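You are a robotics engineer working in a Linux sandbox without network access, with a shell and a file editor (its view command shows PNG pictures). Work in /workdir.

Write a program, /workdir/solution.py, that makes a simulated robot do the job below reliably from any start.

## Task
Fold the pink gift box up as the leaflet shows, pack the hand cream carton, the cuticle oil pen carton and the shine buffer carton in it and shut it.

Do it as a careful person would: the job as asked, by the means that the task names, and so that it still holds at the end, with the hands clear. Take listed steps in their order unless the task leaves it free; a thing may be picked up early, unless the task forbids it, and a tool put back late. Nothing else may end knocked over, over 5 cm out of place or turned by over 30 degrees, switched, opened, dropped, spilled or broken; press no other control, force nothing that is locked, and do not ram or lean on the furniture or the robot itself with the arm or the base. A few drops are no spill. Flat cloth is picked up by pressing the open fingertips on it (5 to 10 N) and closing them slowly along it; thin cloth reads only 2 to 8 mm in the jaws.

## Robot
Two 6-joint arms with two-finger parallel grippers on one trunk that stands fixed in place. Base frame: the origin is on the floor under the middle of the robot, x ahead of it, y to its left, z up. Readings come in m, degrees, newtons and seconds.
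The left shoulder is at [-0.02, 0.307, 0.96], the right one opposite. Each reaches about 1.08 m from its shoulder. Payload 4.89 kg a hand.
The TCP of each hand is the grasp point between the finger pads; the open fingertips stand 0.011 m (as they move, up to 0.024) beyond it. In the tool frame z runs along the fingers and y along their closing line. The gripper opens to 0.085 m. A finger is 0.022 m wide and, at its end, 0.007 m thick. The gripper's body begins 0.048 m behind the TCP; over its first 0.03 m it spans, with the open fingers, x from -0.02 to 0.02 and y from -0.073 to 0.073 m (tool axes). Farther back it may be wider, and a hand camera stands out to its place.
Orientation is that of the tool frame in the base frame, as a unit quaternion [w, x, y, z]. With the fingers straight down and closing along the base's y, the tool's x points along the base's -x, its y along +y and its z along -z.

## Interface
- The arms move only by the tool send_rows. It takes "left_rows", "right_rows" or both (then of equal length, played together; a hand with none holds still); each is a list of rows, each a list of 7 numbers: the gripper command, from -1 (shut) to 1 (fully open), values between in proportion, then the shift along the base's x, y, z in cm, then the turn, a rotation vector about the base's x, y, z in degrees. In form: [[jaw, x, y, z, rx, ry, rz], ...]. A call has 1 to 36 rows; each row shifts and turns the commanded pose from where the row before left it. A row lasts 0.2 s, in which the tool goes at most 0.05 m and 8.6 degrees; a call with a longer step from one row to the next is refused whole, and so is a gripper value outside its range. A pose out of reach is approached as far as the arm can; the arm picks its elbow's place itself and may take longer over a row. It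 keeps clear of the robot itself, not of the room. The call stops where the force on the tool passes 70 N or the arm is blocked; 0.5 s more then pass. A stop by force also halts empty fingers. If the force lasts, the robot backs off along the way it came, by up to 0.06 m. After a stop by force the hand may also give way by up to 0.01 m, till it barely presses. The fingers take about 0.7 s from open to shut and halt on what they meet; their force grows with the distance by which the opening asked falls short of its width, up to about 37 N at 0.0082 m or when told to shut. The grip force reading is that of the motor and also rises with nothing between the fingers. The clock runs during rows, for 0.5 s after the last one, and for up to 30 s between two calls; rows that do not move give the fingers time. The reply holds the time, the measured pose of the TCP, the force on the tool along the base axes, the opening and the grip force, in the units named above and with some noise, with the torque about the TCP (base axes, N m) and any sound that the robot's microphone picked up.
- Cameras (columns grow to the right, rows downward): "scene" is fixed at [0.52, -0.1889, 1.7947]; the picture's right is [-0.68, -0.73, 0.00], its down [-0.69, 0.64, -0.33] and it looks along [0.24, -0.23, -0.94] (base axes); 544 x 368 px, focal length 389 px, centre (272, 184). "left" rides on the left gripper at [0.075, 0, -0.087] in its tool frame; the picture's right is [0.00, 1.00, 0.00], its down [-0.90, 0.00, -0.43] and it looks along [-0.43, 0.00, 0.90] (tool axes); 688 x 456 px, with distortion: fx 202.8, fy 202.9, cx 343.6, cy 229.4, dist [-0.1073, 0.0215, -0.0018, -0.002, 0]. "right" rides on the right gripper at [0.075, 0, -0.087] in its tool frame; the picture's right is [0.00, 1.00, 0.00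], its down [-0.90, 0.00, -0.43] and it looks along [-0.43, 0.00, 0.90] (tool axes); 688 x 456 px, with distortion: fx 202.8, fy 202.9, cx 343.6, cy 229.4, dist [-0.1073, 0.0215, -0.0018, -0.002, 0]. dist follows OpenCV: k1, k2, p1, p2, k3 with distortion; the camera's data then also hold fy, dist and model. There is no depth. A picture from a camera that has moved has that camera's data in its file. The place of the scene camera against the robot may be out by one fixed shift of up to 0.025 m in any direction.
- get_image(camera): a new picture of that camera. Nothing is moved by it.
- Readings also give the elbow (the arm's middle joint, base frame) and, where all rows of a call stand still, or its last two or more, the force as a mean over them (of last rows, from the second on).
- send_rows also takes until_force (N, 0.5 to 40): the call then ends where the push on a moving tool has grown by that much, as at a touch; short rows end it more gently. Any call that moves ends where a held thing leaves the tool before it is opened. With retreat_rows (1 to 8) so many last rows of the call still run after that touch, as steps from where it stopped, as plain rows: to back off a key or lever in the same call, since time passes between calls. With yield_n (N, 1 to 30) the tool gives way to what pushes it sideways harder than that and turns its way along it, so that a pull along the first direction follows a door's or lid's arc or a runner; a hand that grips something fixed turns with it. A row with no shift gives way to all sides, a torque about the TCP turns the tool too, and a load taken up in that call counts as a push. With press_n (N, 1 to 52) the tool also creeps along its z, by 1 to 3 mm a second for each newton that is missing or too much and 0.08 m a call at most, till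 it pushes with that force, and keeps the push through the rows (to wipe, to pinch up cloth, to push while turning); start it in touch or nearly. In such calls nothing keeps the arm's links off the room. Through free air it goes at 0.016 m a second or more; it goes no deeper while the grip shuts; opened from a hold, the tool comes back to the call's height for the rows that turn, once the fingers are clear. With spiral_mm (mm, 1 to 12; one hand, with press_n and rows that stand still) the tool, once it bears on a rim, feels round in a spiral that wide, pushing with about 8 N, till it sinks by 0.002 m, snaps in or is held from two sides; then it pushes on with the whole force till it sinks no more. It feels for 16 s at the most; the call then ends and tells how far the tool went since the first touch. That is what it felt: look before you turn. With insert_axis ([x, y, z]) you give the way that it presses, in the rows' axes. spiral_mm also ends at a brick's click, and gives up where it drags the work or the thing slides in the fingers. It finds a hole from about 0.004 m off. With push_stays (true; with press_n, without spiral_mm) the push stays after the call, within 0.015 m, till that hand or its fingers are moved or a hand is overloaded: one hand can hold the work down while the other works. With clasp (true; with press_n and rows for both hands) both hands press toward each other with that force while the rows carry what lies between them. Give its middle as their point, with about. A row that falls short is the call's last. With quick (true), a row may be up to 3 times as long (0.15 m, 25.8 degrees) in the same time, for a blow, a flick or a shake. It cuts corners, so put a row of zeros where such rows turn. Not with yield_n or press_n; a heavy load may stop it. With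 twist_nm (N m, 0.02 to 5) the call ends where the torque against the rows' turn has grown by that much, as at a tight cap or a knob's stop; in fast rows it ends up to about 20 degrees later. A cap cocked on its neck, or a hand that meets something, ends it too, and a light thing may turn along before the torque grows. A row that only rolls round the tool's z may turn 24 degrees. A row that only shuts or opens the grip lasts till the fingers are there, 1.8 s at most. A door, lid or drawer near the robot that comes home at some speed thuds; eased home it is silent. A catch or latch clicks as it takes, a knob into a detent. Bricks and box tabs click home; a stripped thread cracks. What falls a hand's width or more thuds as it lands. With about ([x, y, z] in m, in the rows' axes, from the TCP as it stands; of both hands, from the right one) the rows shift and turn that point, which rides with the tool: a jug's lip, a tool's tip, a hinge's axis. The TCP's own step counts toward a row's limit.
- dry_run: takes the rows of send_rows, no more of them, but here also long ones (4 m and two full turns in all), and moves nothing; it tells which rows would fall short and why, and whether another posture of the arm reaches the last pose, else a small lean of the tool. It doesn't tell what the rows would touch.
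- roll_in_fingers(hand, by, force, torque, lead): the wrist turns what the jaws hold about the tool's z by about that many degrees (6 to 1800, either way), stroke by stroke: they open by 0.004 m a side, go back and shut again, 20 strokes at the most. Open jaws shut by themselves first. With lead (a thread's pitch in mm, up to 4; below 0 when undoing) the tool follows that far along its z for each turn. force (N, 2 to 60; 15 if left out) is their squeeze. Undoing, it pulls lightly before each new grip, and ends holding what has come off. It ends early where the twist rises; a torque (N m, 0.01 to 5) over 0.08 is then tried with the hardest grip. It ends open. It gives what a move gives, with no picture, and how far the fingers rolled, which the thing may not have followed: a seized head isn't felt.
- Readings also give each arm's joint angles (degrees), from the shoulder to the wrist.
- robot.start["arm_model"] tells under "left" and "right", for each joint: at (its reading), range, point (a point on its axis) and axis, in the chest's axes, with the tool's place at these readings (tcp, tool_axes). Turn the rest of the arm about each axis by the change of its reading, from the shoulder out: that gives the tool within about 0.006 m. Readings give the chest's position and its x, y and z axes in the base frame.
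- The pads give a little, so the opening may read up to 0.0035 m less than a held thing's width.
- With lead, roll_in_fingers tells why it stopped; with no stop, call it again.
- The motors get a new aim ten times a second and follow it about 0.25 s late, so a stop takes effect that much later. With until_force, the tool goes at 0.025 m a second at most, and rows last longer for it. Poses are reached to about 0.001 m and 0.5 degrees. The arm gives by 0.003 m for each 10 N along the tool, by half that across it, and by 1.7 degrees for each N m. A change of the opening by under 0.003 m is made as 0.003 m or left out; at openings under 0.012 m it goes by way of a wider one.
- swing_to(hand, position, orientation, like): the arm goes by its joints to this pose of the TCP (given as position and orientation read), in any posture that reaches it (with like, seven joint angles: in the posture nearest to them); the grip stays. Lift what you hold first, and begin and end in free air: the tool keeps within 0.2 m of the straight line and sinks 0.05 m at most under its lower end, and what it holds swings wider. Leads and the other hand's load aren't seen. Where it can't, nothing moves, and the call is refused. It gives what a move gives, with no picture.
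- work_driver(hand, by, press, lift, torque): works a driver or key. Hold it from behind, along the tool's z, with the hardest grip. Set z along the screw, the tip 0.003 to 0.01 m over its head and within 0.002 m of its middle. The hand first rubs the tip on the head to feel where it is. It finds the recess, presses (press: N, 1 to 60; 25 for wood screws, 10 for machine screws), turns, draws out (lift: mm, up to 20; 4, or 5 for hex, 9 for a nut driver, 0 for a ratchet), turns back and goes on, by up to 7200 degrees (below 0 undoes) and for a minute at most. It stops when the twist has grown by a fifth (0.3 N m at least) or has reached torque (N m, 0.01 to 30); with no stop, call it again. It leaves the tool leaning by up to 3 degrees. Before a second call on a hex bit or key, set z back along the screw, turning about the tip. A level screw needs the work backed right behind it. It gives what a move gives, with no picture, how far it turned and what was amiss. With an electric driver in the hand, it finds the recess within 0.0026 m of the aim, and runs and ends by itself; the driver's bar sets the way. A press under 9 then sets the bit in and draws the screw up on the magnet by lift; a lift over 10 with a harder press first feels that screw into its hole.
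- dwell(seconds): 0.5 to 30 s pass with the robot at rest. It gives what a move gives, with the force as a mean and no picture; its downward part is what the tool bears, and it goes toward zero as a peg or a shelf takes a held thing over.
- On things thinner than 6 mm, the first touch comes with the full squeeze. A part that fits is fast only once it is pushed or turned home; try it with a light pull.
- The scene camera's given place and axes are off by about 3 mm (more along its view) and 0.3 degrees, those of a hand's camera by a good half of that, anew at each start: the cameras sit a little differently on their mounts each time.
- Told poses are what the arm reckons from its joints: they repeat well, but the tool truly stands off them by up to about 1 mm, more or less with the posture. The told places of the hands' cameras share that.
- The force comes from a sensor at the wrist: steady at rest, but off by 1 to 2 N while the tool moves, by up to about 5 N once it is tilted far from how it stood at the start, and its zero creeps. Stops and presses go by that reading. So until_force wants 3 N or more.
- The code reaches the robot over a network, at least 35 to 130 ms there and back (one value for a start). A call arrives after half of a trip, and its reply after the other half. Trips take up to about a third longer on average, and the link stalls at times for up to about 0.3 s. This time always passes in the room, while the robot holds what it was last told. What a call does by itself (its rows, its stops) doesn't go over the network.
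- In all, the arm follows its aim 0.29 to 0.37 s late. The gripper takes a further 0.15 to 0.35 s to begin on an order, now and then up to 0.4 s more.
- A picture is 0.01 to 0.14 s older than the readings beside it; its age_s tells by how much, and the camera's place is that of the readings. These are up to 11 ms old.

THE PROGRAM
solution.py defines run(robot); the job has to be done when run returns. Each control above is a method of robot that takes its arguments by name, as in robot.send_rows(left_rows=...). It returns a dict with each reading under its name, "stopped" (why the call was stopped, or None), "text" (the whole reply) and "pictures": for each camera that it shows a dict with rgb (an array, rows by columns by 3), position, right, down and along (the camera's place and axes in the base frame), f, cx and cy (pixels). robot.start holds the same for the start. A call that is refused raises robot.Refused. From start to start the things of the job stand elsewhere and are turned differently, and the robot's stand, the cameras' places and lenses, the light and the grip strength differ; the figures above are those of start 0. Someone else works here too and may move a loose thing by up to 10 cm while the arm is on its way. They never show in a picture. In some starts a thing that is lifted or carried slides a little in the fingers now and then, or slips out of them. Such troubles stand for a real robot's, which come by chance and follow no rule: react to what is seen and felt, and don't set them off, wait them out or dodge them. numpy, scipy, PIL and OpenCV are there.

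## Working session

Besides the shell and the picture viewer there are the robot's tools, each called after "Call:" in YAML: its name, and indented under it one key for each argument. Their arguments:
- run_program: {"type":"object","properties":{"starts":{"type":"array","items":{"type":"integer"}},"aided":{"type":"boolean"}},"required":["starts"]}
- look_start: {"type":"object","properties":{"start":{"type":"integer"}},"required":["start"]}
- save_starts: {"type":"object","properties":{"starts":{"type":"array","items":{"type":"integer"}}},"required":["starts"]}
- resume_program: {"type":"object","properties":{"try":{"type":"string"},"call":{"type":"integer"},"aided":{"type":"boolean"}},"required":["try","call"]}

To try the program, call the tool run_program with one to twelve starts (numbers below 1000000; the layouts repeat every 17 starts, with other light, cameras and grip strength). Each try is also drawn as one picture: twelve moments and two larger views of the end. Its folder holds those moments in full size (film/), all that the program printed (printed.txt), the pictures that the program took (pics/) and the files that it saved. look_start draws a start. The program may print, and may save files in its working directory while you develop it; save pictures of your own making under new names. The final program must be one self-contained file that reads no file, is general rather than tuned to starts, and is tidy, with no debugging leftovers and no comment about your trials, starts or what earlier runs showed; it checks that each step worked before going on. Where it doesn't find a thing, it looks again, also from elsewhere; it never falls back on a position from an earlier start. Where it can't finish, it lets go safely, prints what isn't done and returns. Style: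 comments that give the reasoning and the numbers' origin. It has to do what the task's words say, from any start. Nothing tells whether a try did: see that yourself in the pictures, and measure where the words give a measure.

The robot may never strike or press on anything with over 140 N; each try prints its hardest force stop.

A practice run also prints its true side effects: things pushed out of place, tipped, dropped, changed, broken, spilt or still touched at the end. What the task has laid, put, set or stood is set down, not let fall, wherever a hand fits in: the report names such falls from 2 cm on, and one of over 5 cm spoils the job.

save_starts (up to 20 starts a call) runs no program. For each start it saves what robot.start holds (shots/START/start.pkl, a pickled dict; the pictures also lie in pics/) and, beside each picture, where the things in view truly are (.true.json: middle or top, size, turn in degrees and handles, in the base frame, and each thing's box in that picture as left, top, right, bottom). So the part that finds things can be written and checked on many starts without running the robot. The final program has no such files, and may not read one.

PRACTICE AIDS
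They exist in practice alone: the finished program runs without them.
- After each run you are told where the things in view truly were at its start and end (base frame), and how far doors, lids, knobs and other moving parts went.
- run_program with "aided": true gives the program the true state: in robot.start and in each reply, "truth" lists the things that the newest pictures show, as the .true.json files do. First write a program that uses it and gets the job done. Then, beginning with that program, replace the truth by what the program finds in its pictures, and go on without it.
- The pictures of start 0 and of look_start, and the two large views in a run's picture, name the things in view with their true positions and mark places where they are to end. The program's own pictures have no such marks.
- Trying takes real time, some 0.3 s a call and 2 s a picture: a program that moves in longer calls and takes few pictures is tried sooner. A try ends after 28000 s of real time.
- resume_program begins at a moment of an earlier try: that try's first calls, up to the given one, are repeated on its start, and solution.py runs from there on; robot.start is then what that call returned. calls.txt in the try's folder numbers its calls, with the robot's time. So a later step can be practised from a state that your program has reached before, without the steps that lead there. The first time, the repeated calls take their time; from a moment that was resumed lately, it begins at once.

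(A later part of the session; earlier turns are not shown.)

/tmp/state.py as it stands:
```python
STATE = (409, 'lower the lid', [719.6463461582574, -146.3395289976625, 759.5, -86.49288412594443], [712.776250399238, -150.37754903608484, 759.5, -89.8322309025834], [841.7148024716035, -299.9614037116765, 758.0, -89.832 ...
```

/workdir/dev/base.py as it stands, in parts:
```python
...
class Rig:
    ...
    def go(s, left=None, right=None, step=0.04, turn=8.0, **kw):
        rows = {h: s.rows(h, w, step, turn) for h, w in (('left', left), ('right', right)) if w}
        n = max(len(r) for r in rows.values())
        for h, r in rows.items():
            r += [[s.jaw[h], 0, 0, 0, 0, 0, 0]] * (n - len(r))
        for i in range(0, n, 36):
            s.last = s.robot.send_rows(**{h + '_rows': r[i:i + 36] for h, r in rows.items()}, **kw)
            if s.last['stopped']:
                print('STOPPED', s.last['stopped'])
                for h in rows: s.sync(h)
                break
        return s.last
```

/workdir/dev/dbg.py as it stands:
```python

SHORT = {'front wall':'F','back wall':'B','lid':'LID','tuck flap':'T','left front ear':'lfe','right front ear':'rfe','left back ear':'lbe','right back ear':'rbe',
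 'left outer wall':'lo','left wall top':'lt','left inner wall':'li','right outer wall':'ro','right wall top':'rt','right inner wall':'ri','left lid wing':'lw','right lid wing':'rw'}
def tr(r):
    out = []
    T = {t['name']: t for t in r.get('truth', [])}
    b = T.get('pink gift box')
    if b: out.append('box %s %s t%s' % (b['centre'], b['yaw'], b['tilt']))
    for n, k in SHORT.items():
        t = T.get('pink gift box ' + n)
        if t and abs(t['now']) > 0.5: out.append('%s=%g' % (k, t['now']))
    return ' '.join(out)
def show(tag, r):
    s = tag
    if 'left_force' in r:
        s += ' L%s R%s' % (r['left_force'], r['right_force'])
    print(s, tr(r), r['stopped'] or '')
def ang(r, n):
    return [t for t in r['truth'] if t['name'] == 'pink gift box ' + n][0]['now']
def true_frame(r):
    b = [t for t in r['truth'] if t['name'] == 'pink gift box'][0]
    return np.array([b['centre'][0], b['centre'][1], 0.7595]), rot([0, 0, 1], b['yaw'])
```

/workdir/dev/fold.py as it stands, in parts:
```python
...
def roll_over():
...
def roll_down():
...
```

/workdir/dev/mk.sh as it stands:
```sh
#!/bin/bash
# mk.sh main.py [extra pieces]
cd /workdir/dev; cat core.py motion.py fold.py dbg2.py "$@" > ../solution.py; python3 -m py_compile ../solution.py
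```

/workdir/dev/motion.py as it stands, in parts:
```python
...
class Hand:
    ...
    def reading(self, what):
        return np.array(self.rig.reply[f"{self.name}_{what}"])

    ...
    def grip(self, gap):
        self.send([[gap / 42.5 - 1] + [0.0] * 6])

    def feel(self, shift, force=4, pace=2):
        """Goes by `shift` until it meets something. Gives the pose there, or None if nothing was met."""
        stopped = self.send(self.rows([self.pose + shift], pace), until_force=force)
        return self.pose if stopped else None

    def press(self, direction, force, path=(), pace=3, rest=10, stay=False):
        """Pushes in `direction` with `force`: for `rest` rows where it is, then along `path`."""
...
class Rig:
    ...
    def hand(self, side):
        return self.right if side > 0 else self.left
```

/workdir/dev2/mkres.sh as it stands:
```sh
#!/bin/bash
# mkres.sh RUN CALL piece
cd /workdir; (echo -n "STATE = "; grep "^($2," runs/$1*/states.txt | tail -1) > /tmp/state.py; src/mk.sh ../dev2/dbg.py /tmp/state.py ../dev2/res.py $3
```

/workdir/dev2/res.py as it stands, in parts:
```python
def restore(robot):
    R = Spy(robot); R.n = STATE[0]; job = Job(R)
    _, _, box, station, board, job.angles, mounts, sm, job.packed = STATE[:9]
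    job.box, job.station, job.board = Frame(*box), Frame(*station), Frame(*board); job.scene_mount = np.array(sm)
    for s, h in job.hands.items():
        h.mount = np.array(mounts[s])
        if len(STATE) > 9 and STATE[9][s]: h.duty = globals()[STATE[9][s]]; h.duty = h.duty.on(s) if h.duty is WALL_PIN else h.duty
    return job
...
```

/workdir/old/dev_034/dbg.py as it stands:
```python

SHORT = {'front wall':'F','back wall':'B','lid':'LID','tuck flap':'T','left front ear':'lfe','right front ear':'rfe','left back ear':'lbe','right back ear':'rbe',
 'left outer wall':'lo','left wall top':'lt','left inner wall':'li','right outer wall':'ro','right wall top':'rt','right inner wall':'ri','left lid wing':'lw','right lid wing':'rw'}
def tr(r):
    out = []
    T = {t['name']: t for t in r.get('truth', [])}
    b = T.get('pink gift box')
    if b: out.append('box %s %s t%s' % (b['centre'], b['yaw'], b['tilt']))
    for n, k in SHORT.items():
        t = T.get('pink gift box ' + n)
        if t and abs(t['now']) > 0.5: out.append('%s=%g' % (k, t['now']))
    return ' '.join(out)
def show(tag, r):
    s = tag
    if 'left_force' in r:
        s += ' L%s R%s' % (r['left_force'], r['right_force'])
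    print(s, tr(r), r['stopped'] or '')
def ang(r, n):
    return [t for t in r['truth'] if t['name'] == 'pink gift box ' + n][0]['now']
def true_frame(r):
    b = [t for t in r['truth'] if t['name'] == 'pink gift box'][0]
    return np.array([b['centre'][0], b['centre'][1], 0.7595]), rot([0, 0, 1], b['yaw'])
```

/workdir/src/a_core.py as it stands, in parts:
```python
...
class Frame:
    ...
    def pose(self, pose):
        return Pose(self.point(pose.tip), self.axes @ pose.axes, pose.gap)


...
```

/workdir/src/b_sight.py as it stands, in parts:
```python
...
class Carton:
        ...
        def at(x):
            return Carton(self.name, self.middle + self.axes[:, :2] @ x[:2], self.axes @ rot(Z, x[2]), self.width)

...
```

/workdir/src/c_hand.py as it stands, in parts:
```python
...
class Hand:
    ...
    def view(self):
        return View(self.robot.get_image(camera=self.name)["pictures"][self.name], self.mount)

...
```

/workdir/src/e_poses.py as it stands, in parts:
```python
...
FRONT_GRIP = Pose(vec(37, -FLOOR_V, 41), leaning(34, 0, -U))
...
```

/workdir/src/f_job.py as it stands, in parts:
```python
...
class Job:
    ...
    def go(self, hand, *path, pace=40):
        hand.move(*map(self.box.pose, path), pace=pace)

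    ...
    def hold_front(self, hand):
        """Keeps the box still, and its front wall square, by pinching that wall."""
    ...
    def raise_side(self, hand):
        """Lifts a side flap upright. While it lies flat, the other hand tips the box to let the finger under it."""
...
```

Call:
run_program:
  starts: [0,4,8,13]
  aided: true

```text
start 0: the program ran to its end; ended at 885 s after 388 calls; force stops 0; side effects: none; picture: runs/043_start0/film.png
truly, at the start (base frame, m): pink gift box middle [0.798, -0.364, 0.759], turned -71.0 degrees; hand cream carton middle [0.699, -0.009, 0.767], turned -174.0 degrees; pink gift box inside top [0.802, -0.363, 0.761], turned -71.0 degrees; cuticle oil pen carton middle [0.779, -0.68, 0.766], turned -142.0 degrees; shine buffer carton middle [0.799, -0.8, 0.763], turned -168.0 degrees
truly, at the end (base frame, m): pink gift box left wall top middle [0.722, -0.115, 0.821], turned to 90.1 degrees (shut 90.0, open 0.0); pink gift box right wall top middle [0.733, -0.285, 0.82], turned to 93.2 degrees (shut 90.0, open 0.0); gift board middle [0.846, -0.395, 0.754], turned -90.0 degrees; pink gift box left outer wall middle [0.722, -0.112, 0.79], turned to 89.5 degrees (shut 90.0, open 0.0); pink gift box right outer wall middle [0.734, -0.288, 0.79], turned to 89.6 degrees (shut 90.0, open 0.0); pink gift box left lid wing middle [0.724, -0.125, 0.796], turned to 95.1 degrees (shut 90.0, open 0.0); pink gift box left inner wall middle [0.723, -0.119, 0.791], turned to 89.2 degrees (shut 90.0, open 0.0); pink gift box right lid wing middle [0.734, -0.275, 0.796], turned to 95.9 degrees (shut 90.0, open 0.0); pink gift box right inner wall middle [0.733, -0.281, 0.79], turned to 86.2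 degrees (shut 90.0, open 0.0); pink gift box lid middle [0.728, -0.2, 0.818], turned to 91.5 degrees (shut 90.0, open 0.0); pink gift box front wall middle [0.676, -0.203, 0.79], turned to 89.3 degrees (shut 90.0, open 0.0); pink gift box tuck flap middle [0.679, -0.203, 0.789], turned to 88.1 degrees (shut 90.0, open 0.0); pink gift box back wall middle [0.779, -0.197, 0.79], turned to 91.1 degrees (shut 90.0, open 0.0)
truly, parts that move: pink gift box right outer wall turns from 90 (shut) to 0 (open) degrees: 0 at the start, 0 to 90.4 on the way, 89.6 at the end; pink gift box right front ear turns from 90 (shut) to 0 (open) degrees: -0 at the start, -19.9 to 90 on the way, 89.4 at the end; pink gift box front wall turns from 90 (shut) to 0 (open) degrees: 0 at the start, -2.9 to 145.2 on the way, 89.3 at the end; pink gift box right wall top turns from 90 (shut) to 0 (open) degrees: -0 at the start, -0 to 93.2 on the way, 93.2 at the end; pink gift box right back ear turns from 90 (shut) to 0 (open) degrees: 0 at the start, -27.8 to 90 on the way, 89.5 at the end; pink gift box back wall turns from 90 (shut) to 0 (open) degrees: -0 at the start, -0.3 to 148 on the way, 91.1 at the end; pink gift box right inner wall turns from 90 (shut) to 0 (open) degrees: -0 at the start, -0 to 109.4 on the way, 86.2 at the end; pink gift box left front ear turns from 90 (shut) to 0 (open) degrees: -0 at the start, -19.9 to 90 on the way, 89.5 at the end
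-71.2) err(1,-1,-0.2)
push the blank to the board's edge #63 t85 (782,-358,-79.2) err(0,-0,-0.2)
. #74 t107 (732,-209,-88.2) err(1,-1,-0.2)
. #83 t122 (722,-203,-93.8) err(1,-1,0.2)
. #92 t135 (714,-207,-89.7) err(0,-0,0.3)
lift the back wall #109 t181 (716,-205,-87.1) err(1,-2,-0.1) B 33/33
  stop 13 (right hand): the force on the tool changed by  #112
lift the front wall #118 t204 (717,-205,-87.1) err(2,-2,-0.1) F 36/36
set the back wall #133 t264 (715,-205,-87.8) err(1,-2,0.2) B 86/88 lbe 0/-13 rbe 0/-13
set the front wall #141 t298 (720,-205,-86.3) err(1,-2,-0.3) F 86/86 LID 4/1 lfe 0/-8 rfe 0/-8
. #146 t305 (720,-203,-86.4) err(1,-0,-0.4)
fold the left ears in #157 t341 (720,-203,-86.2) err(1,-0,-0.2) F 90/90 B 75/77 lfe 75/82 lbe 82/80
fold the right ears in #171 t386 (722,-203,-86.2) err(2,-1,-0.2) rfe 70/84 rbe 94/82
raise the right outer wall #180 t411 (722,-203,-86.0) err(1,-1,-0.0) ro 38/39
raise the left outer wall #195 t452 (723,-201,-85.3) err(1,-1,-0.3) lo 39/39
  heard click #208
lock the left wall #214 t504 (722,-200,-85.5) err(0,1,-0.5) B 87/88 lfe 88/89 lbe 93/89 lo 89/90 lt 87/83 li 87/96 ro 38/30
  heard click #227
lock the right wall #233 t552 (724,-202,-85.7) err(2,-1,-0.7) rfe 91/89 rbe 90/89 ro 90/90 rt 84/82 ri 76/97
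. #238 t563 (723,-202,-85.6) err(1,-1,-0.6)
fold the left wing #248 t597 (728,-204,-86.9) err(3,-4,-0.9) LID -0/-1 rt 84/93 ri 76/86 lw 126/95
fold the right wing #261 t638 (728,-201,-86.4) err(1,-1,-0.4) F 96/90 B 91/90 lt 87/90 li 87/90 rw 84/96
fold the tuck flap #273 t667 (728,-200,-86.0) err(1,-0,-0.0) LID -26/-30 T 55/55
found hand  [-430.   22.] 0.98 err [2. 0.]
put hand  {'hand ': 30.6}
pack the hand cream carton #306 t719 (728,-200,-86.2) err(1,-0,-0.2)
    hand  filled 22 [ 1.4 35.  10.5] yaw -180 tilt 0
found cutic [476.  62.] 0.98 err [1. 0.]
put cutic {'hand ': 30.0, 'cutic': 22.5}
pack the cuticle oil pen carton #337 t769 (729,-200,-86.1) err(2,-0,-0.1)
    cutic filled -0 [0.6 9.  9.5] yaw 0 tilt 0
found shine [602.  81.] 0.85 err [ 1. -2.]
put shine {'hand ': 30.0, 'cutic': 22.0, 'shine': 31.4}
pack the shine buffer carton #362 t807 (728,-200,-86.2) err(1,0,-0.2)
    shine filled -34 [  0.7 -18.1   9.5] yaw 2 tilt 0
lower the lid #372 t840 (728,-201,-86.3) err(0,-1,-0.3) LID 39/39
shut the lid #385 t875 (729,-201,-86.2) err(1,-1,-0.2) F 101/89 LID 88/92 T 87/88
lid 89.0 F 89 B 91 LID 92 T 88 lfe 90 rfe 89 lbe 90 rbe 90 lo 90 lt 90 li 89 ro 90 rt 93 ri 86 lw 95 rw 96
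The box is folded, packed and shut.

start 4: the program ran to its end; ended at 688 s after 295 calls; force stops 0; side effects: none; picture: runs/043_start4/film.png
truly, at the start (base frame, m): pink gift box middle [0.786, -0.369, 0.759], turned -118.0 degrees; hand cream carton middle [0.661, -0.069, 0.767], turned 73.0 degrees; pink gift box inside top [0.79, -0.371, 0.761], turned -118.0 degrees; cuticle oil pen carton middle [0.679, -0.71, 0.766], turned -116.0 degrees; shine buffer carton middle [0.794, -0.724, 0.766], turned -140.0 degrees; pink gift box right inner wall middle [0.7, -0.534, 0.759], turned to -0.0 degrees (shut 90.0, open 0.0); pink gift box right front ear middle [0.665, -0.427, 0.759], turned to -0.0 degrees (shut 90.0, open 0.0); pink gift box right wall top middle [0.715, -0.504, 0.759], turned to -0.0 degrees (shut 90.0, open 0.0); pink gift box right outer wall middle [0.731, -0.474, 0.759], turned to 0.0 degrees (shut 90.0, open 0.0)
truly, at the end (base frame, m): pink gift box middle [0.732, -0.133, 0.759], turned -85.0 degrees; hand cream carton middle [0.733, 0.27, 0.759], turned -180.0 degrees; pink gift box inside top [0.736, -0.133, 0.761], turned -85.0 degrees; cuticle oil pen carton middle [0.679, -0.71, 0.766], turned -116.0 degrees; shine buffer carton middle [0.794, -0.724, 0.766], turned -140.0 degrees; pink gift box right lid wing middle [0.794, -0.227, 0.871], turned to -0.0 degrees (shut 90.0, open 0.0); pink gift box left lid wing middle [0.775, -0.03, 0.87], turned to 1.4 degrees (shut 90.0, open 0.0); pink gift box left wall top middle [0.724, -0.048, 0.821], turned to 81.9 degrees (shut 90.0, open 0.0); pink gift box right inner wall middle [0.742, -0.244, 0.832], turned to 5.7 degrees (shut 90.0, open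 0.0); pink gift box right wall top middle [0.744, -0.263, 0.805], turned to 76.2 degrees (shut 90.0, open 0.0); pink gift box tuck flap middle [0.785, -0.128, 0.947], turned to 1.1 degrees (shut 90.0, open 0.0); pink gift box left front ear middle [0.695, -0.051, 0.789], turned to 89.4 degrees (shut 90.0, open 0.0); pink gift box left outer wall middle [0.724, -0.045, 0.79], turned to 89.6 degrees (shut 90.0, open 0.0); pink gift box left inner wall middle [0.725, -0.052, 0.792], turned to 97.4 degrees (shut 90.0, open 0.0); gift board middle [0.846, -0.35, 0.754], turned -90.0 degrees; pink gift box left back ear middle [0.754, -0.046, 0.789], turned to 89.4 degrees (shut 90.0, open 0.0)
truly, parts that move: pink gift box right inner wall turns from 90 (shut) to 0 (open) degrees: -0 at the start, -18.6 to 102.6 on the way, 5.7 at the end; pink gift box right front ear turns from 90 (shut) to 0 (open) degrees: -0 at the start, -17.4 to 109.9 on the way, 85.3 at the end; pink gift box right wall top turns from 90 (shut) to 0 (open) degrees: -0 at the start, -0 to 130.1 on the way, 76.2 at the end; pink gift box right outer wall turns from 90 (shut) to 0 (open) degrees: 0 at the start, 0 to 90.4 on the way, 36.9 at the end; pink gift box back wall turns from 90 (shut) to 0 (open) degrees: -0 at the start, -0.5 to 147.4 on the way, 88.9 at the end; pink gift box right back ear turns from 90 (shut) to 0 (open) degrees: 0 at the start, -26.9 to 107.5 on the way, 84.4 at the end; pink gift box front wall turns from 90 (shut) to 0 (open) degrees: 0 at the start, -3 to 144.3 on the way, 89.8 at the end; pink gift box lid turns from 90 (shut) to 0 (open) degrees: -0 at the start, -0 to 10.1 on the way, 0.5 at the end
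 #6 t7 (785,-369,-117.7) err(-1,-0,0.3)
mount right [-0.1  0.2  1.7] [ 1.  0. -2.]
. #15 t21 (785,-370,-117.5) err(-1,-1,0.5)
mount left [-0.7  2.5  3.3] [-1.  1.  2.]
. #28 t47 (786,-369,-117.6) err(-0,0,0.4)
found hand  [-92. -52.] 0.97 err [1. 2.]
found cutic [550. -36.] 0.98 err [2. 0.]
found shine [558.  78.] 0.96 err [1. 8.]
  stop 10 (left hand): the force on the tool changed by a #43
found hand  [-429.   20.] 0.83 err [-0.  0.]
move the shine buffer carton aside #49 t72 (786,-369,-117.6) err(0,0,0.4)
push the blank to the board's edge #61 t87 (792,-320,-102.9) err(-0,-0,0.1)
. #73 t108 (777,-247,-81.2) err(-0,-0,-0.2)
. #84 t129 (744,-146,-87.1) err(0,-0,-0.1)
. #95 t144 (726,-131,-97.9) err(1,-1,0.1)
. #106 t162 (718,-159,-92.2) err(0,-0,-0.2)
. #115 t180 (717,-152,-89.6) err(-0,0,0.4)
lift the back wall #132 t224 (718,-149,-87.1) err(-0,-1,-0.1) B 33/32
  stop 13 (right hand): the force on the tool changed by  #135
lift the front wall #141 t248 (718,-149,-87.1) err(0,-1,-0.1) F 36/37
set the back wall #156 t306 (717,-150,-87.9) err(1,-2,0.1) B 86/88 lbe 0/-13 rbe 0/-13
set the front wall #164 t340 (722,-151,-86.7) err(1,-3,0.3) F 85/86 LID 4/1 lfe 0/-6 rfe 0/-6
. #169 t347 (722,-149,-86.6) err(1,-1,0.4)
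fold the left ears in #180 t383 (723,-149,-86.9) err(1,0,0.1) F 92/89 B 75/78 lfe 76/84 lbe 87/78
fold the right ears in #194 t425 (724,-150,-86.9) err(1,-1,0.1) B 73/75 rfe 88/83 rbe 61/82
raise the right outer wall #203 t449 (722,-151,-87.3) err(0,-2,-0.3) ro 38/39
raise the left outer wall #218 t488 (724,-149,-87.4) err(2,1,-0.4) lo 40/40 ro 38/37
  heard click #230
lock the left wall #236 t540 (723,-148,-87.5) err(1,1,-0.5) B 86/88 lfe 90/89 lbe 88/89 lo 91/90 lt 85/82 li 71/97 ro 38/32
lock the right wall #258 t595 (724,-151,-87.1) err(0,-2,-0.1) rfe 88/86 rbe 69/89 ro 50/86 rt 54/62 ri 39/60
. #263 t606 (726,-149,-87.1) err(2,0,-0.1) rfe 93/86 rbe 85/89 ro 48/50 rt 48/52 ri 84/60
  stop 9 (right hand): the force on the tool changed by a #271
Trying to lock the right wall: the fingers did not get down astride the side wall.
. #279 t647 (729,-141,-85.8) err(1,0,0.2) rfe 87/86 rbe 92/85 ro 44/46 rt 50/75 ri 83/5
  stop 8 (right hand): the force on the tool changed by a #287
Trying to lock the right wall: the fingers did not get down astride the side wall.
. #295 t688 (734,-133,-84.7) err(2,-0,0.3) ro 42/37 rt 62/76 ri 91/6
Stopped: could not lock the right wall. Not done: fold the box, pack the cartons, shut the lid.

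start 8: the program ran to its end; ended at 890 s after 403 calls; force stops 0; side effects: none; picture: runs/043_start8/film.png
truly, at the start (base frame, m): pink gift box middle [0.811, -0.283, 0.759], turned -128.0 degrees; hand cream carton middle [0.857, 0.02, 0.767], turned -158.0 degrees; pink gift box inside top [0.814, -0.285, 0.761], turned -128.0 degrees; cuticle oil pen carton middle [0.919, -0.598, 0.766], turned 143.0 degrees; shine buffer carton middle [0.767, -0.677, 0.764], turned 1.0 degrees; pink gift box right inner wall middle [0.697, -0.43, 0.759], turned to -0.0 degrees (shut 90.0, open 0.0); pink gift box right wall top middle [0.717, -0.404, 0.759], turned to -0.0 degrees (shut 90.0, open 0.0); pink gift box right front ear middle [0.681, -0.318, 0.759], turned to -0.0 degrees (shut 90.0, open 0.0); pink gift box right outer wall middle [0.738, -0.377, 0.759], turned to -0.0 degrees (shut 90.0, open 0.0); pink gift box front wall middle [0.746, -0.233, 0.759], turned to 0.0 degrees (shut 90.0, open 0.0); pink gift box left front ear middle [0.813, -0.148, 0.759], turned to -0.0 degrees (shut 90.0, open 0.0); pink gift box right back ear middle [0.809, -0.417, 0.759], turned to 0.0 degrees (shut 90.0, open 0.0); pink gift box right lid wing middle [0.879, -0.461, 0.759], turned to 0.0 degrees (shut 90.0, open 0.0)
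truly, at the end (base frame, m): pink gift box left wall top middle [0.73, -0.045, 0.82], turned to 94.7 degrees (shut 90.0, open 0.0); pink gift box right wall top middle [0.734, -0.215, 0.821], turned to 84.2 degrees (shut 90.0, open 0.0); pink gift box left outer wall middle [0.73, -0.042, 0.79], turned to 89.6 degrees (shut 90.0, open 0.0); pink gift box left lid wing middle [0.732, -0.056, 0.796], turned to 96.8 degrees (shut 90.0, open 0.0); pink gift box left inner wall middle [0.73, -0.049, 0.79], turned to 84.6 degrees (shut 90.0, open 0.0); pink gift box right outer wall middle [0.734, -0.219, 0.79], turned to 89.6 degrees (shut 90.0, open 0.0); pink gift box right inner wall middle [0.734, -0.212, 0.792], turned to 95.1 degrees (shut 90.0, open 0.0); gift board middle [0.851, -0.28, 0.754], turned -90.0 degrees; pink gift box right lid wing middle [0.735, -0.204, 0.796], turned to 97.1 degrees (shut 90.0, open 0.0); pink gift box lid middle [0.732, -0.13, 0.818], turned to 91.5 degrees (shut 90.0, open 0.0); pink gift box front wall middle [0.68, -0.131, 0.79], turned to 89.3 degrees (shut 90.0, open 0.0); pink gift box back wall middle [0.783, -0.129, 0.79], turned to 91.1 degrees (shut 90.0, open 0.0); gift box leaflet middle [1.18, -0.398, 0.883], turned -91.0 degrees
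truly, parts that move: pink gift box right inner wall turns from 90 (shut) to 0 (open) degrees: -0 at the start, -0 to 108.7 on the way, 95.1 at the end; pink gift box right wall top turns from 90 (shut) to 0 (open) degrees: -0 at the start, -0 to 84.3 on the way, 84.2 at the end; pink gift box right front ear turns from 90 (shut) to 0 (open) degrees: -0 at the start, -13.6 to 90 on the way, 89.4 at the end; pink gift box right outer wall turns from 90 (shut) to 0 (open) degrees: -0 at the start, -0 to 90.4 on the way, 89.6 at the end; pink gift box front wall turns from 90 (shut) to 0 (open) degrees: 0 at the start, -2.9 to 143 on the way, 89.3 at the end; pink gift box left front ear turns from 90 (shut) to 0 (open) degrees: -0 at the start, -13.6 to 90 on the way, 89.5 at the end; pink gift box right back ear turns from 90 (shut) to 0 (open) degrees: 0 at the start, -27.8 to 89.8 on the way, 89.4 at the end; pink gift box right lid wing turns from 90 (shut) to 0 (open) degrees: 0 at the start, 0 to 172 on the way, 97.1 at the end
 err(-2,-1,0.5)
. #73 t99 (723,-152,-128.9) err(-1,1,0.1)
. #85 t118 (698,-182,-117.9) err(-1,-0,0.1)
. #97 t139 (717,-154,-99.1) err(-1,0,-0.1)
. #106 t159 (719,-139,-91.1) err(-1,0,-0.1)
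lift the back wall #123 t204 (720,-136,-88.3) err(-2,-2,-0.3) B 33/33
  stop 19 (right hand): the force on the tool changed by  #126
lift the front wall #132 t228 (721,-137,-88.3) err(-1,-2,-0.3) F 36/37
set the back wall #147 t285 (720,-136,-88.9) err(-1,-1,0.1) B 86/88 LID 4/2 lbe 0/-13 rbe 0/-13
set the front wall #155 t320 (726,-137,-87.7) err(-0,-3,0.3) F 85/85
. #160 t327 (726,-134,-87.6) err(0,0,0.4)
fold the left ears in #171 t361 (727,-133,-87.6) err(1,2,0.4) F 90/89 B 76/78 lfe 80/82 lbe 80/79
fold the right ears in #185 t403 (727,-135,-87.2) err(-1,-2,-0.2) F 96/89 B 72/74 rfe 89/84 rbe 87/81
raise the right outer wall #194 t428 (726,-134,-87.6) err(-2,-1,0.4) F 90/90 ro 38/38
raise the left outer wall #209 t466 (727,-132,-87.2) err(1,1,-0.2) lo 38/39
  stop 17 (left hand): the held thing left the tool; the  #219
  heard click #224
lock the left wall #230 t521 (727,-131,-88.2) err(1,2,-0.2) B 85/88 lfe 89/89 lbe 90/89 lo 89/90 lt 83/88 li 84/91 ro 38/29
  heard click #243
lock the right wall #249 t567 (727,-134,-88.2) err(-0,-2,-0.2) B 89/89 rfe 93/89 rbe 86/89 ro 95/90 rt 83/84 ri 75/95
. #254 t578 (729,-133,-88.0) err(2,-1,-0.0)
fold the left wing #264 t610 (731,-132,-88.6) err(2,1,-0.6) LID 1/-1 lw 88/97
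fold the right wing #277 t648 (729,-133,-88.7) err(-0,-2,0.3) lt 83/93 li 84/87 rw 117/97
fold the tuck flap #289 t676 (731,-132,-88.6) err(1,-2,-0.6) LID -28/-28 T 54/54
found hand  [-431.   21.] 0.95 err [1. 1.]
put hand  {'hand ': 30.3}
pack the hand cream carton #322 t729 (732,-132,-88.6) err(2,-2,-0.6)
    hand  filled 20 [ 1.2 34.  10.5] yaw 179 tilt 0
found cutic [449. 202.] 0.97 err [ 0. -1.]
put cutic {'hand ': 30.0, 'cutic': 23.0}
pack the cuticle oil pen carton #353 t778 (732,-132,-88.9) err(1,-2,-0.9)
    cutic filled 0 [1.3 9.  9.5] yaw -1 tilt 0
found shine [515.  53.] 0.97 err [ 2. 17.]
put shine {'hand ': 30.0, 'cutic': 22.0, 'shine': 31.8}
pack the shine buffer carton #377 t814 (732,-132,-88.9) err(1,-2,-0.9)
    shine filled -35 [  3.4 -18.1   9.5] yaw -180 tilt 0
lower the lid #387 t848 (731,-130,-88.6) err(-0,0,0.4) LID 38/39
shut the lid #400 t881 (733,-131,-88.6) err(1,-1,0.4) LID 98/92 T 91/88
lid 89.2 F 89 B 91 LID 92 T 88 lfe 90 rfe 89 lbe 90 rbe 89 lo 90 lt 95 li 85 ro 90 rt 84 ri 95 lw 97 rw 97
The box is folded, packed and shut.

start 13: the program ran to its end; ended at 917 s after 406 calls; force stops 0; side effects: none; picture: runs/043_start13/film.png
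truly, at the start (base frame, m): pink gift box middle [0.809, -0.314, 0.759], turned -89.0 degrees; hand cream carton middle [0.836, 0.038, 0.767], turned -27.0 degrees; pink gift box inside top [0.813, -0.314, 0.761], turned -89.0 degrees; cuticle oil pen carton middle [0.855, -0.587, 0.766], turned 173.0 degrees; shine buffer carton middle [0.975, -0.559, 0.766], turned -138.0 degrees; pink gift box right front ear middle [0.73, -0.422, 0.759], turned to -0.0 degrees (shut 90.0, open 0.0); pink gift box right inner wall middle [0.811, -0.499, 0.759], turned to -0.0 degrees (shut 90.0, open 0.0); pink gift box right wall top middle [0.811, -0.466, 0.759], turned to -0.0 degrees (shut 90.0, open 0.0); pink gift box right outer wall middle [0.811, -0.433, 0.759], turned to 0.0 degrees (shut 90.0, open 0.0); pink gift box front wall middle [0.728, -0.315, 0.759], turned to 0.0 degrees (shut 90.0, open 0.0)
truly, at the end (base frame, m): pink gift box middle [0.773, -0.145, 0.759], turned -87.0 degrees; pink gift box left wall top middle [0.768, -0.06, 0.821], turned to 83.8 degrees (shut 90.0, open 0.0); pink gift box right wall top middle [0.778, -0.23, 0.821], turned to 85.7 degrees (shut 90.0, open 0.0); pink gift box left outer wall middle [0.768, -0.057, 0.79], turned to 89.6 degrees (shut 90.0, open 0.0); pink gift box left inner wall middle [0.769, -0.064, 0.792], turned to 95.5 degrees (shut 90.0, open 0.0); pink gift box right outer wall middle [0.779, -0.234, 0.79], turned to 89.6 degrees (shut 90.0, open 0.0); gift board middle [0.89, -0.313, 0.754], turned -89.0 degrees; pink gift box right inner wall middle [0.778, -0.227, 0.791], turned to 93.6 degrees (shut 90.0, open 0.0); pink gift box right lid wing middle [0.779, -0.219, 0.796], turned to 98.1 degrees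 (shut 90.0, open 0.0); pink gift box lid middle [0.774, -0.145, 0.818], turned to 91.5 degrees (shut 90.0, open 0.0); pink gift box front wall middle [0.722, -0.148, 0.79], turned to 89.3 degrees (shut 90.0, open 0.0); pink gift box back wall middle [0.824, -0.142, 0.79], turned to 91.1 degrees (shut 90.0, open 0.0)
truly, parts that move: pink gift box right front ear turns from 90 (shut) to 0 (open) degrees: -0 at the start, -11.8 to 90 on the way, 89.4 at the end; pink gift box right inner wall turns from 90 (shut) to 0 (open) degrees: -0 at the start, -0 to 95.1 on the way, 93.6 at the end; pink gift box right wall top turns from 90 (shut) to 0 (open) degrees: -0 at the start, -0 to 85.7 on the way, 85.7 at the end; pink gift box right outer wall turns from 90 (shut) to 0 (open) degrees: 0 at the start, 0 to 90.4 on the way, 89.6 at the end; pink gift box front wall turns from 90 (shut) to 0 (open) degrees: 0 at the start, -3.2 to 142.1 on the way, 89.3 at the end; pink gift box right back ear turns from 90 (shut) to 0 (open) degrees: 0 at the start, -27.7 to 90 on the way, 89.5 at the end; pink gift box back wall turns from 90 (shut) to 0 (open) degrees: -0 at the start, -0.4 to 147.7 on the way, 91.1 at the end; pink gift box right lid wing turns from 90 (shut) to 0 (open) degrees: 0 at the start, 0 to 170.8 on the way, 98.1 at the end
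.1) err(-1,1,-0.1)
. #93 t141 (767,-154,-84.7) err(0,1,0.3)
. #102 t156 (760,-150,-88.8) err(-0,1,0.2)
lift the back wall #119 t202 (760,-148,-86.9) err(-0,-0,0.1) B 33/33
  stop 18 (right hand): the force on the tool changed by  #122
lift the front wall #128 t228 (760,-148,-86.8) err(-1,-0,0.2) F 35/37
set the back wall #143 t285 (759,-148,-87.5) err(-1,-0,0.5) B 86/88 lbe 0/-13 rbe 0/-13
set the front wall #151 t320 (767,-148,-85.9) err(1,-0,0.1) F 84/85
. #156 t328 (767,-147,-85.8) err(1,-0,0.2) LID 4/1
fold the left ears in #167 t363 (767,-147,-85.9) err(1,1,0.1) F 91/90 B 77/79 lfe 87/81 lbe 85/79
fold the right ears in #181 t406 (768,-147,-85.9) err(-0,-0,0.1) B 74/76 rfe 84/83 rbe 92/81
raise the right outer wall #190 t430 (768,-146,-85.8) err(-1,1,0.2) ro 38/39
raise the left outer wall #205 t470 (771,-146,-85.7) err(2,1,0.3) lo 38/39 ro 38/37
  stop 17 (left hand): the held thing left the tool; the  #215
  heard click #218
lock the left wall #224 t518 (769,-145,-86.4) err(-1,1,-0.4) B 84/88 lfe 90/89 lbe 88/89 lo 88/90 lt 82/82 li 78/97 ro 38/30
  heard click #237
lock the right wall #243 t568 (770,-147,-86.0) err(-0,-1,-0.0) B 88/89 rfe 87/89 rbe 89/89 ro 91/90 rt 109/86 ri 68/94
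. #248 t579 (771,-146,-85.9) err(1,0,0.1)
fold the left wing #258 t611 (772,-145,-86.2) err(1,1,0.8) LID 0/-1 lw 92/97
fold the right wing #271 t650 (771,-145,-86.8) err(-2,0,0.2) F 96/90 rw 106/98
fold the tuck flap #283 t679 (773,-144,-86.8) err(0,-0,0.2) LID -29/-29 T 56/54
found hand  [-431.   23.] 0.90 err [3. 0.]
put hand  {'hand ': 30.6}
pack the hand cream carton #314 t733 (773,-145,-86.8) err(-0,-1,0.2)
    hand  filled 21 [ 0.8 34.  10.5] yaw 0 tilt 0
found cutic [436.  92.] 0.99 err [1. 0.]
put cutic {'hand ': 30.0, 'cutic': 22.6}
pack the cuticle oil pen carton #345 t780 (773,-145,-86.7) err(-0,-1,0.3)
    cutic filled -1 [1.4 7.9 9.5] yaw 0 tilt 0
found shine [409. 213.] 0.98 err [1. 1.]
put shine {'hand ': 30.0, 'cutic': 22.0, 'shine': 28.5}
pack the shine buffer carton #370 t817 (773,-144,-86.8) err(0,-0,0.2)
    shine filled -36 [  1.9 -20.1   9.5] yaw 0 tilt 0
Trying to lower the lid: a place was out of the right hand's reach.
lower the lid #380 t839 (773,-144,-86.7) err(0,-0,0.3) F 102/90
. #390 t875 (773,-144,-86.7) err(-0,-0,0.3) LID 39/39
shut the lid #403 t908 (773,-145,-86.5) err(-0,0,0.5) LID 85/92 T 89/88
lid 89.2 F 89 B 91 LID 92 T 88 lfe 90 rfe 89 lbe 90 rbe 90 lo 90 lt 84 li 96 ro 90 rt 86 ri 94 lw 97 rw 98
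The box is folded, packed and shut.
```

```bash
cd /workdir; sed -n 214,258p runs/043_start4/calls.txt | tr '\n' ';' | sed 's/send_rows//g'; echo; sed -n 368,392p runs/043_start13/calls.txt | tr '\n' ';'| sed 's/send_rows//g'; ls runs/043_start4/film runs/043_start4/pics | tr '\n' ' '; python3 dev2/lk.py 043_start4:236 043_start4:258
```

```text
214 480.8 s ;215 485.2 s ;216 486.9 s ;217 488.9 s ;218 488.9 s get_image;219 495.5 s ;220 498.8 s ;221 501.8 s ;222 503.3 s ;223 506.7 s ;224 509.3 s ;225 511.0 s ;226 515.8 s ;227 518.7 s ;228 523.3 s ;229 529.0 s ;230 532.0 s ;231 532.9 s ;232 535.2 s ;233 537.4 s ;234 538.7 s ;235 540.3 s ;236 540.4 s get_image;237 544.8 s ;238 547.4 s ;239 550.5 s ;240 554.7 s ;241 556.3 s ;242 557.8 s ;243 560.2 s ;244 561.7 s ;245 566.5 s ;246 569.4 s ;247 573.5 s ;248 574.3 s ;249 577.4 s ;250 580.4 s ;251 583.5 s ;252 586.5 s ;253 587.4 s ;254 589.5 s ;255 591.8 s ;256 593.0 s ;257 595.5 s ;258 595.5 s get_image;
368 817.3 s ;369 817.4 s get_image;370 817.5 s get_image;371 822.3 s ;372 823.9 s ;373 828.2 s ;374 831.3 s ;375 834.3 s ;376 835.9 s ;377 837.6 s ;378 839.9 s ;379 840.0 s get_image;380 840.1 s get_image;381 846.4 s ;382 847.9 s ;383 852.2 s ;384 854.6 s ;385 856.5 s ;386 864.5 s ;387 871.2 s ;388 872.9 s ;389 875.0 s ;390 875.1 s get_image;391 880.9 s ;392 883.4 s ;runs/043_start4/film: 00_0s.png 01_27s.png 02_61s.png 03_91s.png 04_127s.png 05_155s.png 06_232s.png 07_330s.png 08_410s.png 09_481s.png 10_600s.png 11_688s.png  runs/043_start4/pics: 000_left.json 000_left.png 000_right.json 000_right.png 000_scene.json 000_scene.png 001_scene.json 001_scene.png 002_scene.json 002_scene.png 006_right.json 006_right.png 007_left.json 007_left.png 009_right.json 009_right.png 012_right.json 012_right.png 014_right.json 014_right.png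 017_right.json 017_right.png 019_left.json 019_left.png 021_left.json 021_left.png 024_left.json 024_left.png 026_left.json 026_left.png 029_right.json 029_right.png 030_left.json 030_left.png 034_right.json 034_right.png 035_left.json 035_left.png 036_scene.json 036_scene.png 037_scene.json 037_scene.png 038_right.json 038_right.png 039_scene.json 039_scene.png 042_left.json 042_left.png 045_left.json 045_left.png 057_scene.json 057_scene.png 058_right.json 058_right.png 059_left.json 059_left.png 061_left.json 061_left.png 069_right.json 069_right.png 070_left.json 070_left.png 071_scene.json 071_scene.png 072_right.json 072_right.png 073_scene.json 073_scene.png 075_left.json 075_left.png 083_right.json 083_right.png 084_left.json 084_left.png 085_scene.json 085_scene.png 086_right.json 086_right.png 087_scene.json 087_scene.png 089_left.json 089_left.png 097_right.json 097_right.png 098_left.json 098_left.png 099_scene.json 099_scene.png 100_scene.json 100_scene.png 102_left.json 102_left.png 109_right.json 109_right.png 110_left.json 110_left.png 111_scene.json 111_scene.png 112_scene.json 112_scene.png 114_right.json 114_right.png 121_right.json 121_right.png 122_left.json 122_left.png 123_scene.json 123_scene.png 124_scene.json 124_scene.png 126_left.json 126_left.png 133_right.json 133_right.png 134_left.json 134_left.png 155_right.json 155_right.png 166_right.json 166_right.png 184_right.json 184_right.png 194_right.json 194_right.png 199_right.json 199_right.png 200_left.json 200_left.png 212_left.json 212_left.png 228_right.json 228_right.png 238_right.json 238_right.png 255_left.json 255_left.png 275_left.json 275_left.png 298_right.json 298_right.png 303_right.json 303_right.png 304_left.json 304_left.png 320_right.json 320_right.png 321_left.json 321_left.png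 337_right.json 337_right.png 338_left.json 338_left.png 043_start4:236 {'left outer': (91, 90), 'left top': (85, 82), 'left inner': (71, 97), 'left front ear': (90, 89), 'left back ear': (88, 89), 'back': (86, 88), 'front': (89, 90), 'lid': (4, 1)} share 0.97
043_start4:258 {'right outer': (50, 86), 'right top': (54, 62), 'right inner': (39, 60), 'right front ear': (88, 86), 'right back ear': (69, 89), 'back': (87, 89), 'front': (91, 90), 'lid': (3, 1)} share 0.99
```

View /tmp/a.png

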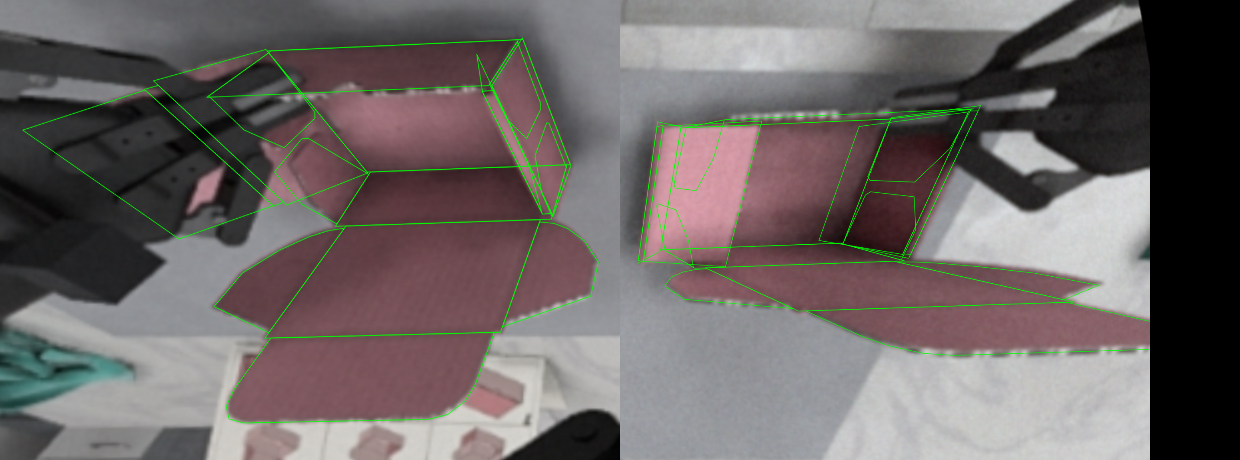

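```bash
cd /workdir; head -3 runs/043_start4/calls.txt; cat > /tmp/p.py <<'EOF'

def run(robot):
    J = restore(robot); hand = J.right
    def S(tag): show(J, hand, tag); print('     ', ang(J, 'F','B','ro','rt','ri','rfe','rbe'), 'hold', J.box.axes.T @ np.array(hand.reply['left_force']))
    J.hold_front(J.left); J.raise_side(hand); S('raised')
    J.go(hand, *roll_over(), pace=8); S('over')
    hand.feel(*[J.box.pose(p) for p in roll_down()], force=30, pace=4); S('down'); hand.view()
    hand.grip(0); S('grip')
    for force in (30, 37, 44, 52):
        hand.press(-Z, force, 12, stay=True); S('press %d' % force)
        if hand.reply.get("heard") == "click": break
    hand.view(); J.left.view()
EOF
dev2/mkres.sh 043_start4 236 /tmp/p.py
```

```text
1 0.1 s get_image
2 1.3 s get_image
3 5.3 s send_rows
1546 ../solution.py
```

Call:
resume_program:
  try: "043_start4"
  call: 236
  aided: true

```text
start 4: the program ran to its end; ended at 580 s after 23 calls; force stops 0; side effects: gift front is still touched; gift right side is still touched; gift right roll is still touched; gift right inner is still touched; picture: runs/044_start4/film.png
truly, at the start (base frame, m): pink gift box middle [0.786, -0.369, 0.759], turned -118.0 degrees; hand cream carton middle [0.661, -0.069, 0.767], turned 73.0 degrees; pink gift box inside top [0.79, -0.371, 0.761], turned -118.0 degrees; cuticle oil pen carton middle [0.679, -0.71, 0.766], turned -116.0 degrees; shine buffer carton middle [0.794, -0.724, 0.766], turned -140.0 degrees; pink gift box right inner wall middle [0.7, -0.534, 0.759], turned to -0.0 degrees (shut 90.0, open 0.0); pink gift box right front ear middle [0.665, -0.427, 0.759], turned to -0.0 degrees (shut 90.0, open 0.0); pink gift box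 right wall top middle [0.715, -0.504, 0.759], turned to -0.0 degrees (shut 90.0, open 0.0); pink gift box right outer wall middle [0.731, -0.474, 0.759], turned to 0.0 degrees (shut 90.0, open 0.0)
truly, at the end (base frame, m): pink gift box middle [0.726, -0.149, 0.76], turned -86.0 degrees; hand cream carton middle [0.733, 0.27, 0.759], turned -180.0 degrees; pink gift box inside top [0.73, -0.148, 0.761], turned -86.0 degrees; cuticle oil pen carton middle [0.679, -0.71, 0.766], turned -116.0 degrees; shine buffer carton middle [0.794, -0.724, 0.766], turned -140.0 degrees; pink gift box right inner wall middle [0.731, -0.231, 0.791], turned to 89.1 degrees (shut 90.0, open 0.0); pink gift box right outer wall middle [0.731, -0.237, 0.79], turned to 89.8 degrees (shut 90.0, open 0.0); pink gift box right wall top middle [0.731, -0.234, 0.82], turned to 91.4 degrees (shut 90.0, open 0.0); pink gift box right front ear middle [0.702, -0.236, 0.789], turned to 89.5 degrees (shut 90.0, open 0.0); pink gift box left front ear middle [0.691, -0.066, 0.79], turned to 89.4 degrees (shut 90.0, open 0.0); pink gift box front wall middle [0.674, -0.152, 0.79], turned to 89.0 degrees (shut 90.0, open 0.0); pink gift box left wall top middle [0.72, -0.064, 0.822], turned to 81.9 degrees (shut 90.0, open 0.0); pink gift box left inner wall middle [0.721, -0.068, 0.793], turned to 97.3 degrees (shut 90.0, open 0.0); pink gift box left outer wall middle [0.72, -0.061, 0.791], turned to 89.6 degrees (shut 90.0, open 0.0); pink gift box right lid wing middle [0.784, -0.245, 0.87], turned to -0.0 degrees (shut 90.0, open 0.0); pink gift box back wall middle [0.778, -0.146, 0.791], turned to 89.1 degrees (shut 90.0, open 0.0)
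truly, parts that move: pink gift box right inner wall turns from 90 (shut) to 0 (open) degrees: -0 at the start, -0 to 90.1 on the way, 89.1 at the end; pink gift box right front ear turns from 90 (shut) to 0 (open) degrees: -0 at the start, -17.4 to 89.8 on the way, 89.5 at the end; pink gift box right wall top turns from 90 (shut) to 0 (open) degrees: -0 at the start, -0 to 91.4 on the way, 91.4 at the end; pink gift box right outer wall turns from 90 (shut) to 0 (open) degrees: 0 at the start, 0 to 90.3 on the way, 89.8 at the end; pink gift box back wall turns from 90 (shut) to 0 (open) degrees: -0 at the start, -0.5 to 147.4 on the way, 89.1 at the end; pink gift box right back ear turns from 90 (shut) to 0 (open) degrees: 0 at the start, -26.9 to 89.8 on the way, 89.5 at the end; pink gift box front wall turns from 90 (shut) to 0 (open) degrees: 0 at the start, -3 to 144.3 on the way, 89 at the end; pink gift box lid turns from 90 (shut) to 0 (open) degrees: -0 at the start, -0 to 10.1 on the way, 0.8 at the end
raised r [ 94.1  -0.  106.7] F [ 4.  -1.8 -1.1] gap 0.0 ([0.724, -0.149, 0.76], -87.0, 0) 
      F 90 B 89 rfe 89 rbe 89 ro 86 rt 4 ri 3 box [0.724, -0.149, 0.76] -87.0 hold [-1.1 -0.9 -1.2]
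over r [79.   2.7 56.1] F [ 1.1 -0.2  1.7] gap 72.4 ([0.724, -0.149, 0.76], -87.0, 0) 
      F 90 B 89 rfe 90 rbe 90 ro 90 rt 78 ri 12 box [0.724, -0.149, 0.76] -87.0 hold [-0.2 -0.9 -1. ]
down r [81.6 27.9 25.7] F [-7.7 -9.2 14. ] gap 18.7 ([0.726, -0.149, 0.759], -86.0, 0) 
      F 89 B 89 rfe 89 rbe 89 ro 89 rt 81 ri 87 box [0.726, -0.149, 0.759] -86.0 hold [ 2.8  4.2 -0.8]
grip r [82.1 27.8 25.9] F [-6.5 -9.4 14.1] gap 17.7 ([0.726, -0.149, 0.759], -86.0, 0) 
      F 89 B 89 rfe 89 rbe 89 ro 89 rt 80 ri 89 box [0.726, -0.149, 0.759] -86.0 hold [ 3.3  4.  -0.9]
press 30 r [82.1 28.6 24.2] F [-7.5 -9.  29.3] gap 18.0 ([0.726, -0.149, 0.759], -86.0, 0) 
      F 89 B 89 rfe 89 rbe 89 ro 89 rt 79 ri 90 box [0.726, -0.149, 0.759] -86.0 hold [ 3.7  4.5 -0.6]
  heard click #256
press 37 r [85.7 30.4  9.9] F [ 0.9 -0.8 34.6] gap 9.9 ([0.726, -0.149, 0.76], -86.0, 0) 
      F 89 B 89 rfe 90 rbe 90 ro 90 rt 91 ri 90 box [0.726, -0.149, 0.76] -86.0 hold [ 2.3  1.9 -1. ]
```

```bash
cd /workdir; cat > /tmp/p.py <<'EOF'

def run(robot):
    J = restore(robot); hand = J.right; hand.duty = None; J.left.duty = FRONT_GRIP
    def S(tag): show(J, hand, tag); print('     ', ang(J, 'F','B','ro','rt','ri','rfe','rbe'), 'hold', J.box.axes.T @ np.array(hand.reply['left_force']), 'grip', hand.reading('grasp_force'))
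    hand.view(); J.left.view(); S('state')
    hand.gap = 0
    J.go(hand, J.at(hand) + 3 * Z, pace=10); S('up')
    hand.grip(18); S('open')
    hand.feel(hand.pose - 25 * Z, force=10); S('felt')
    hand.grip(0); S('grip')
    for force in (20, 30, 37, 44, 52):
        if hand.reply.get("heard") == "click": break
        hand.press(-Z, force, 12, stay=True); S('press %d' % force)
    hand.view(); J.left.view()
EOF
dev2/mkres.sh 043_start4 236 /tmp/p.py
```

```text
1548 ../solution.py
```

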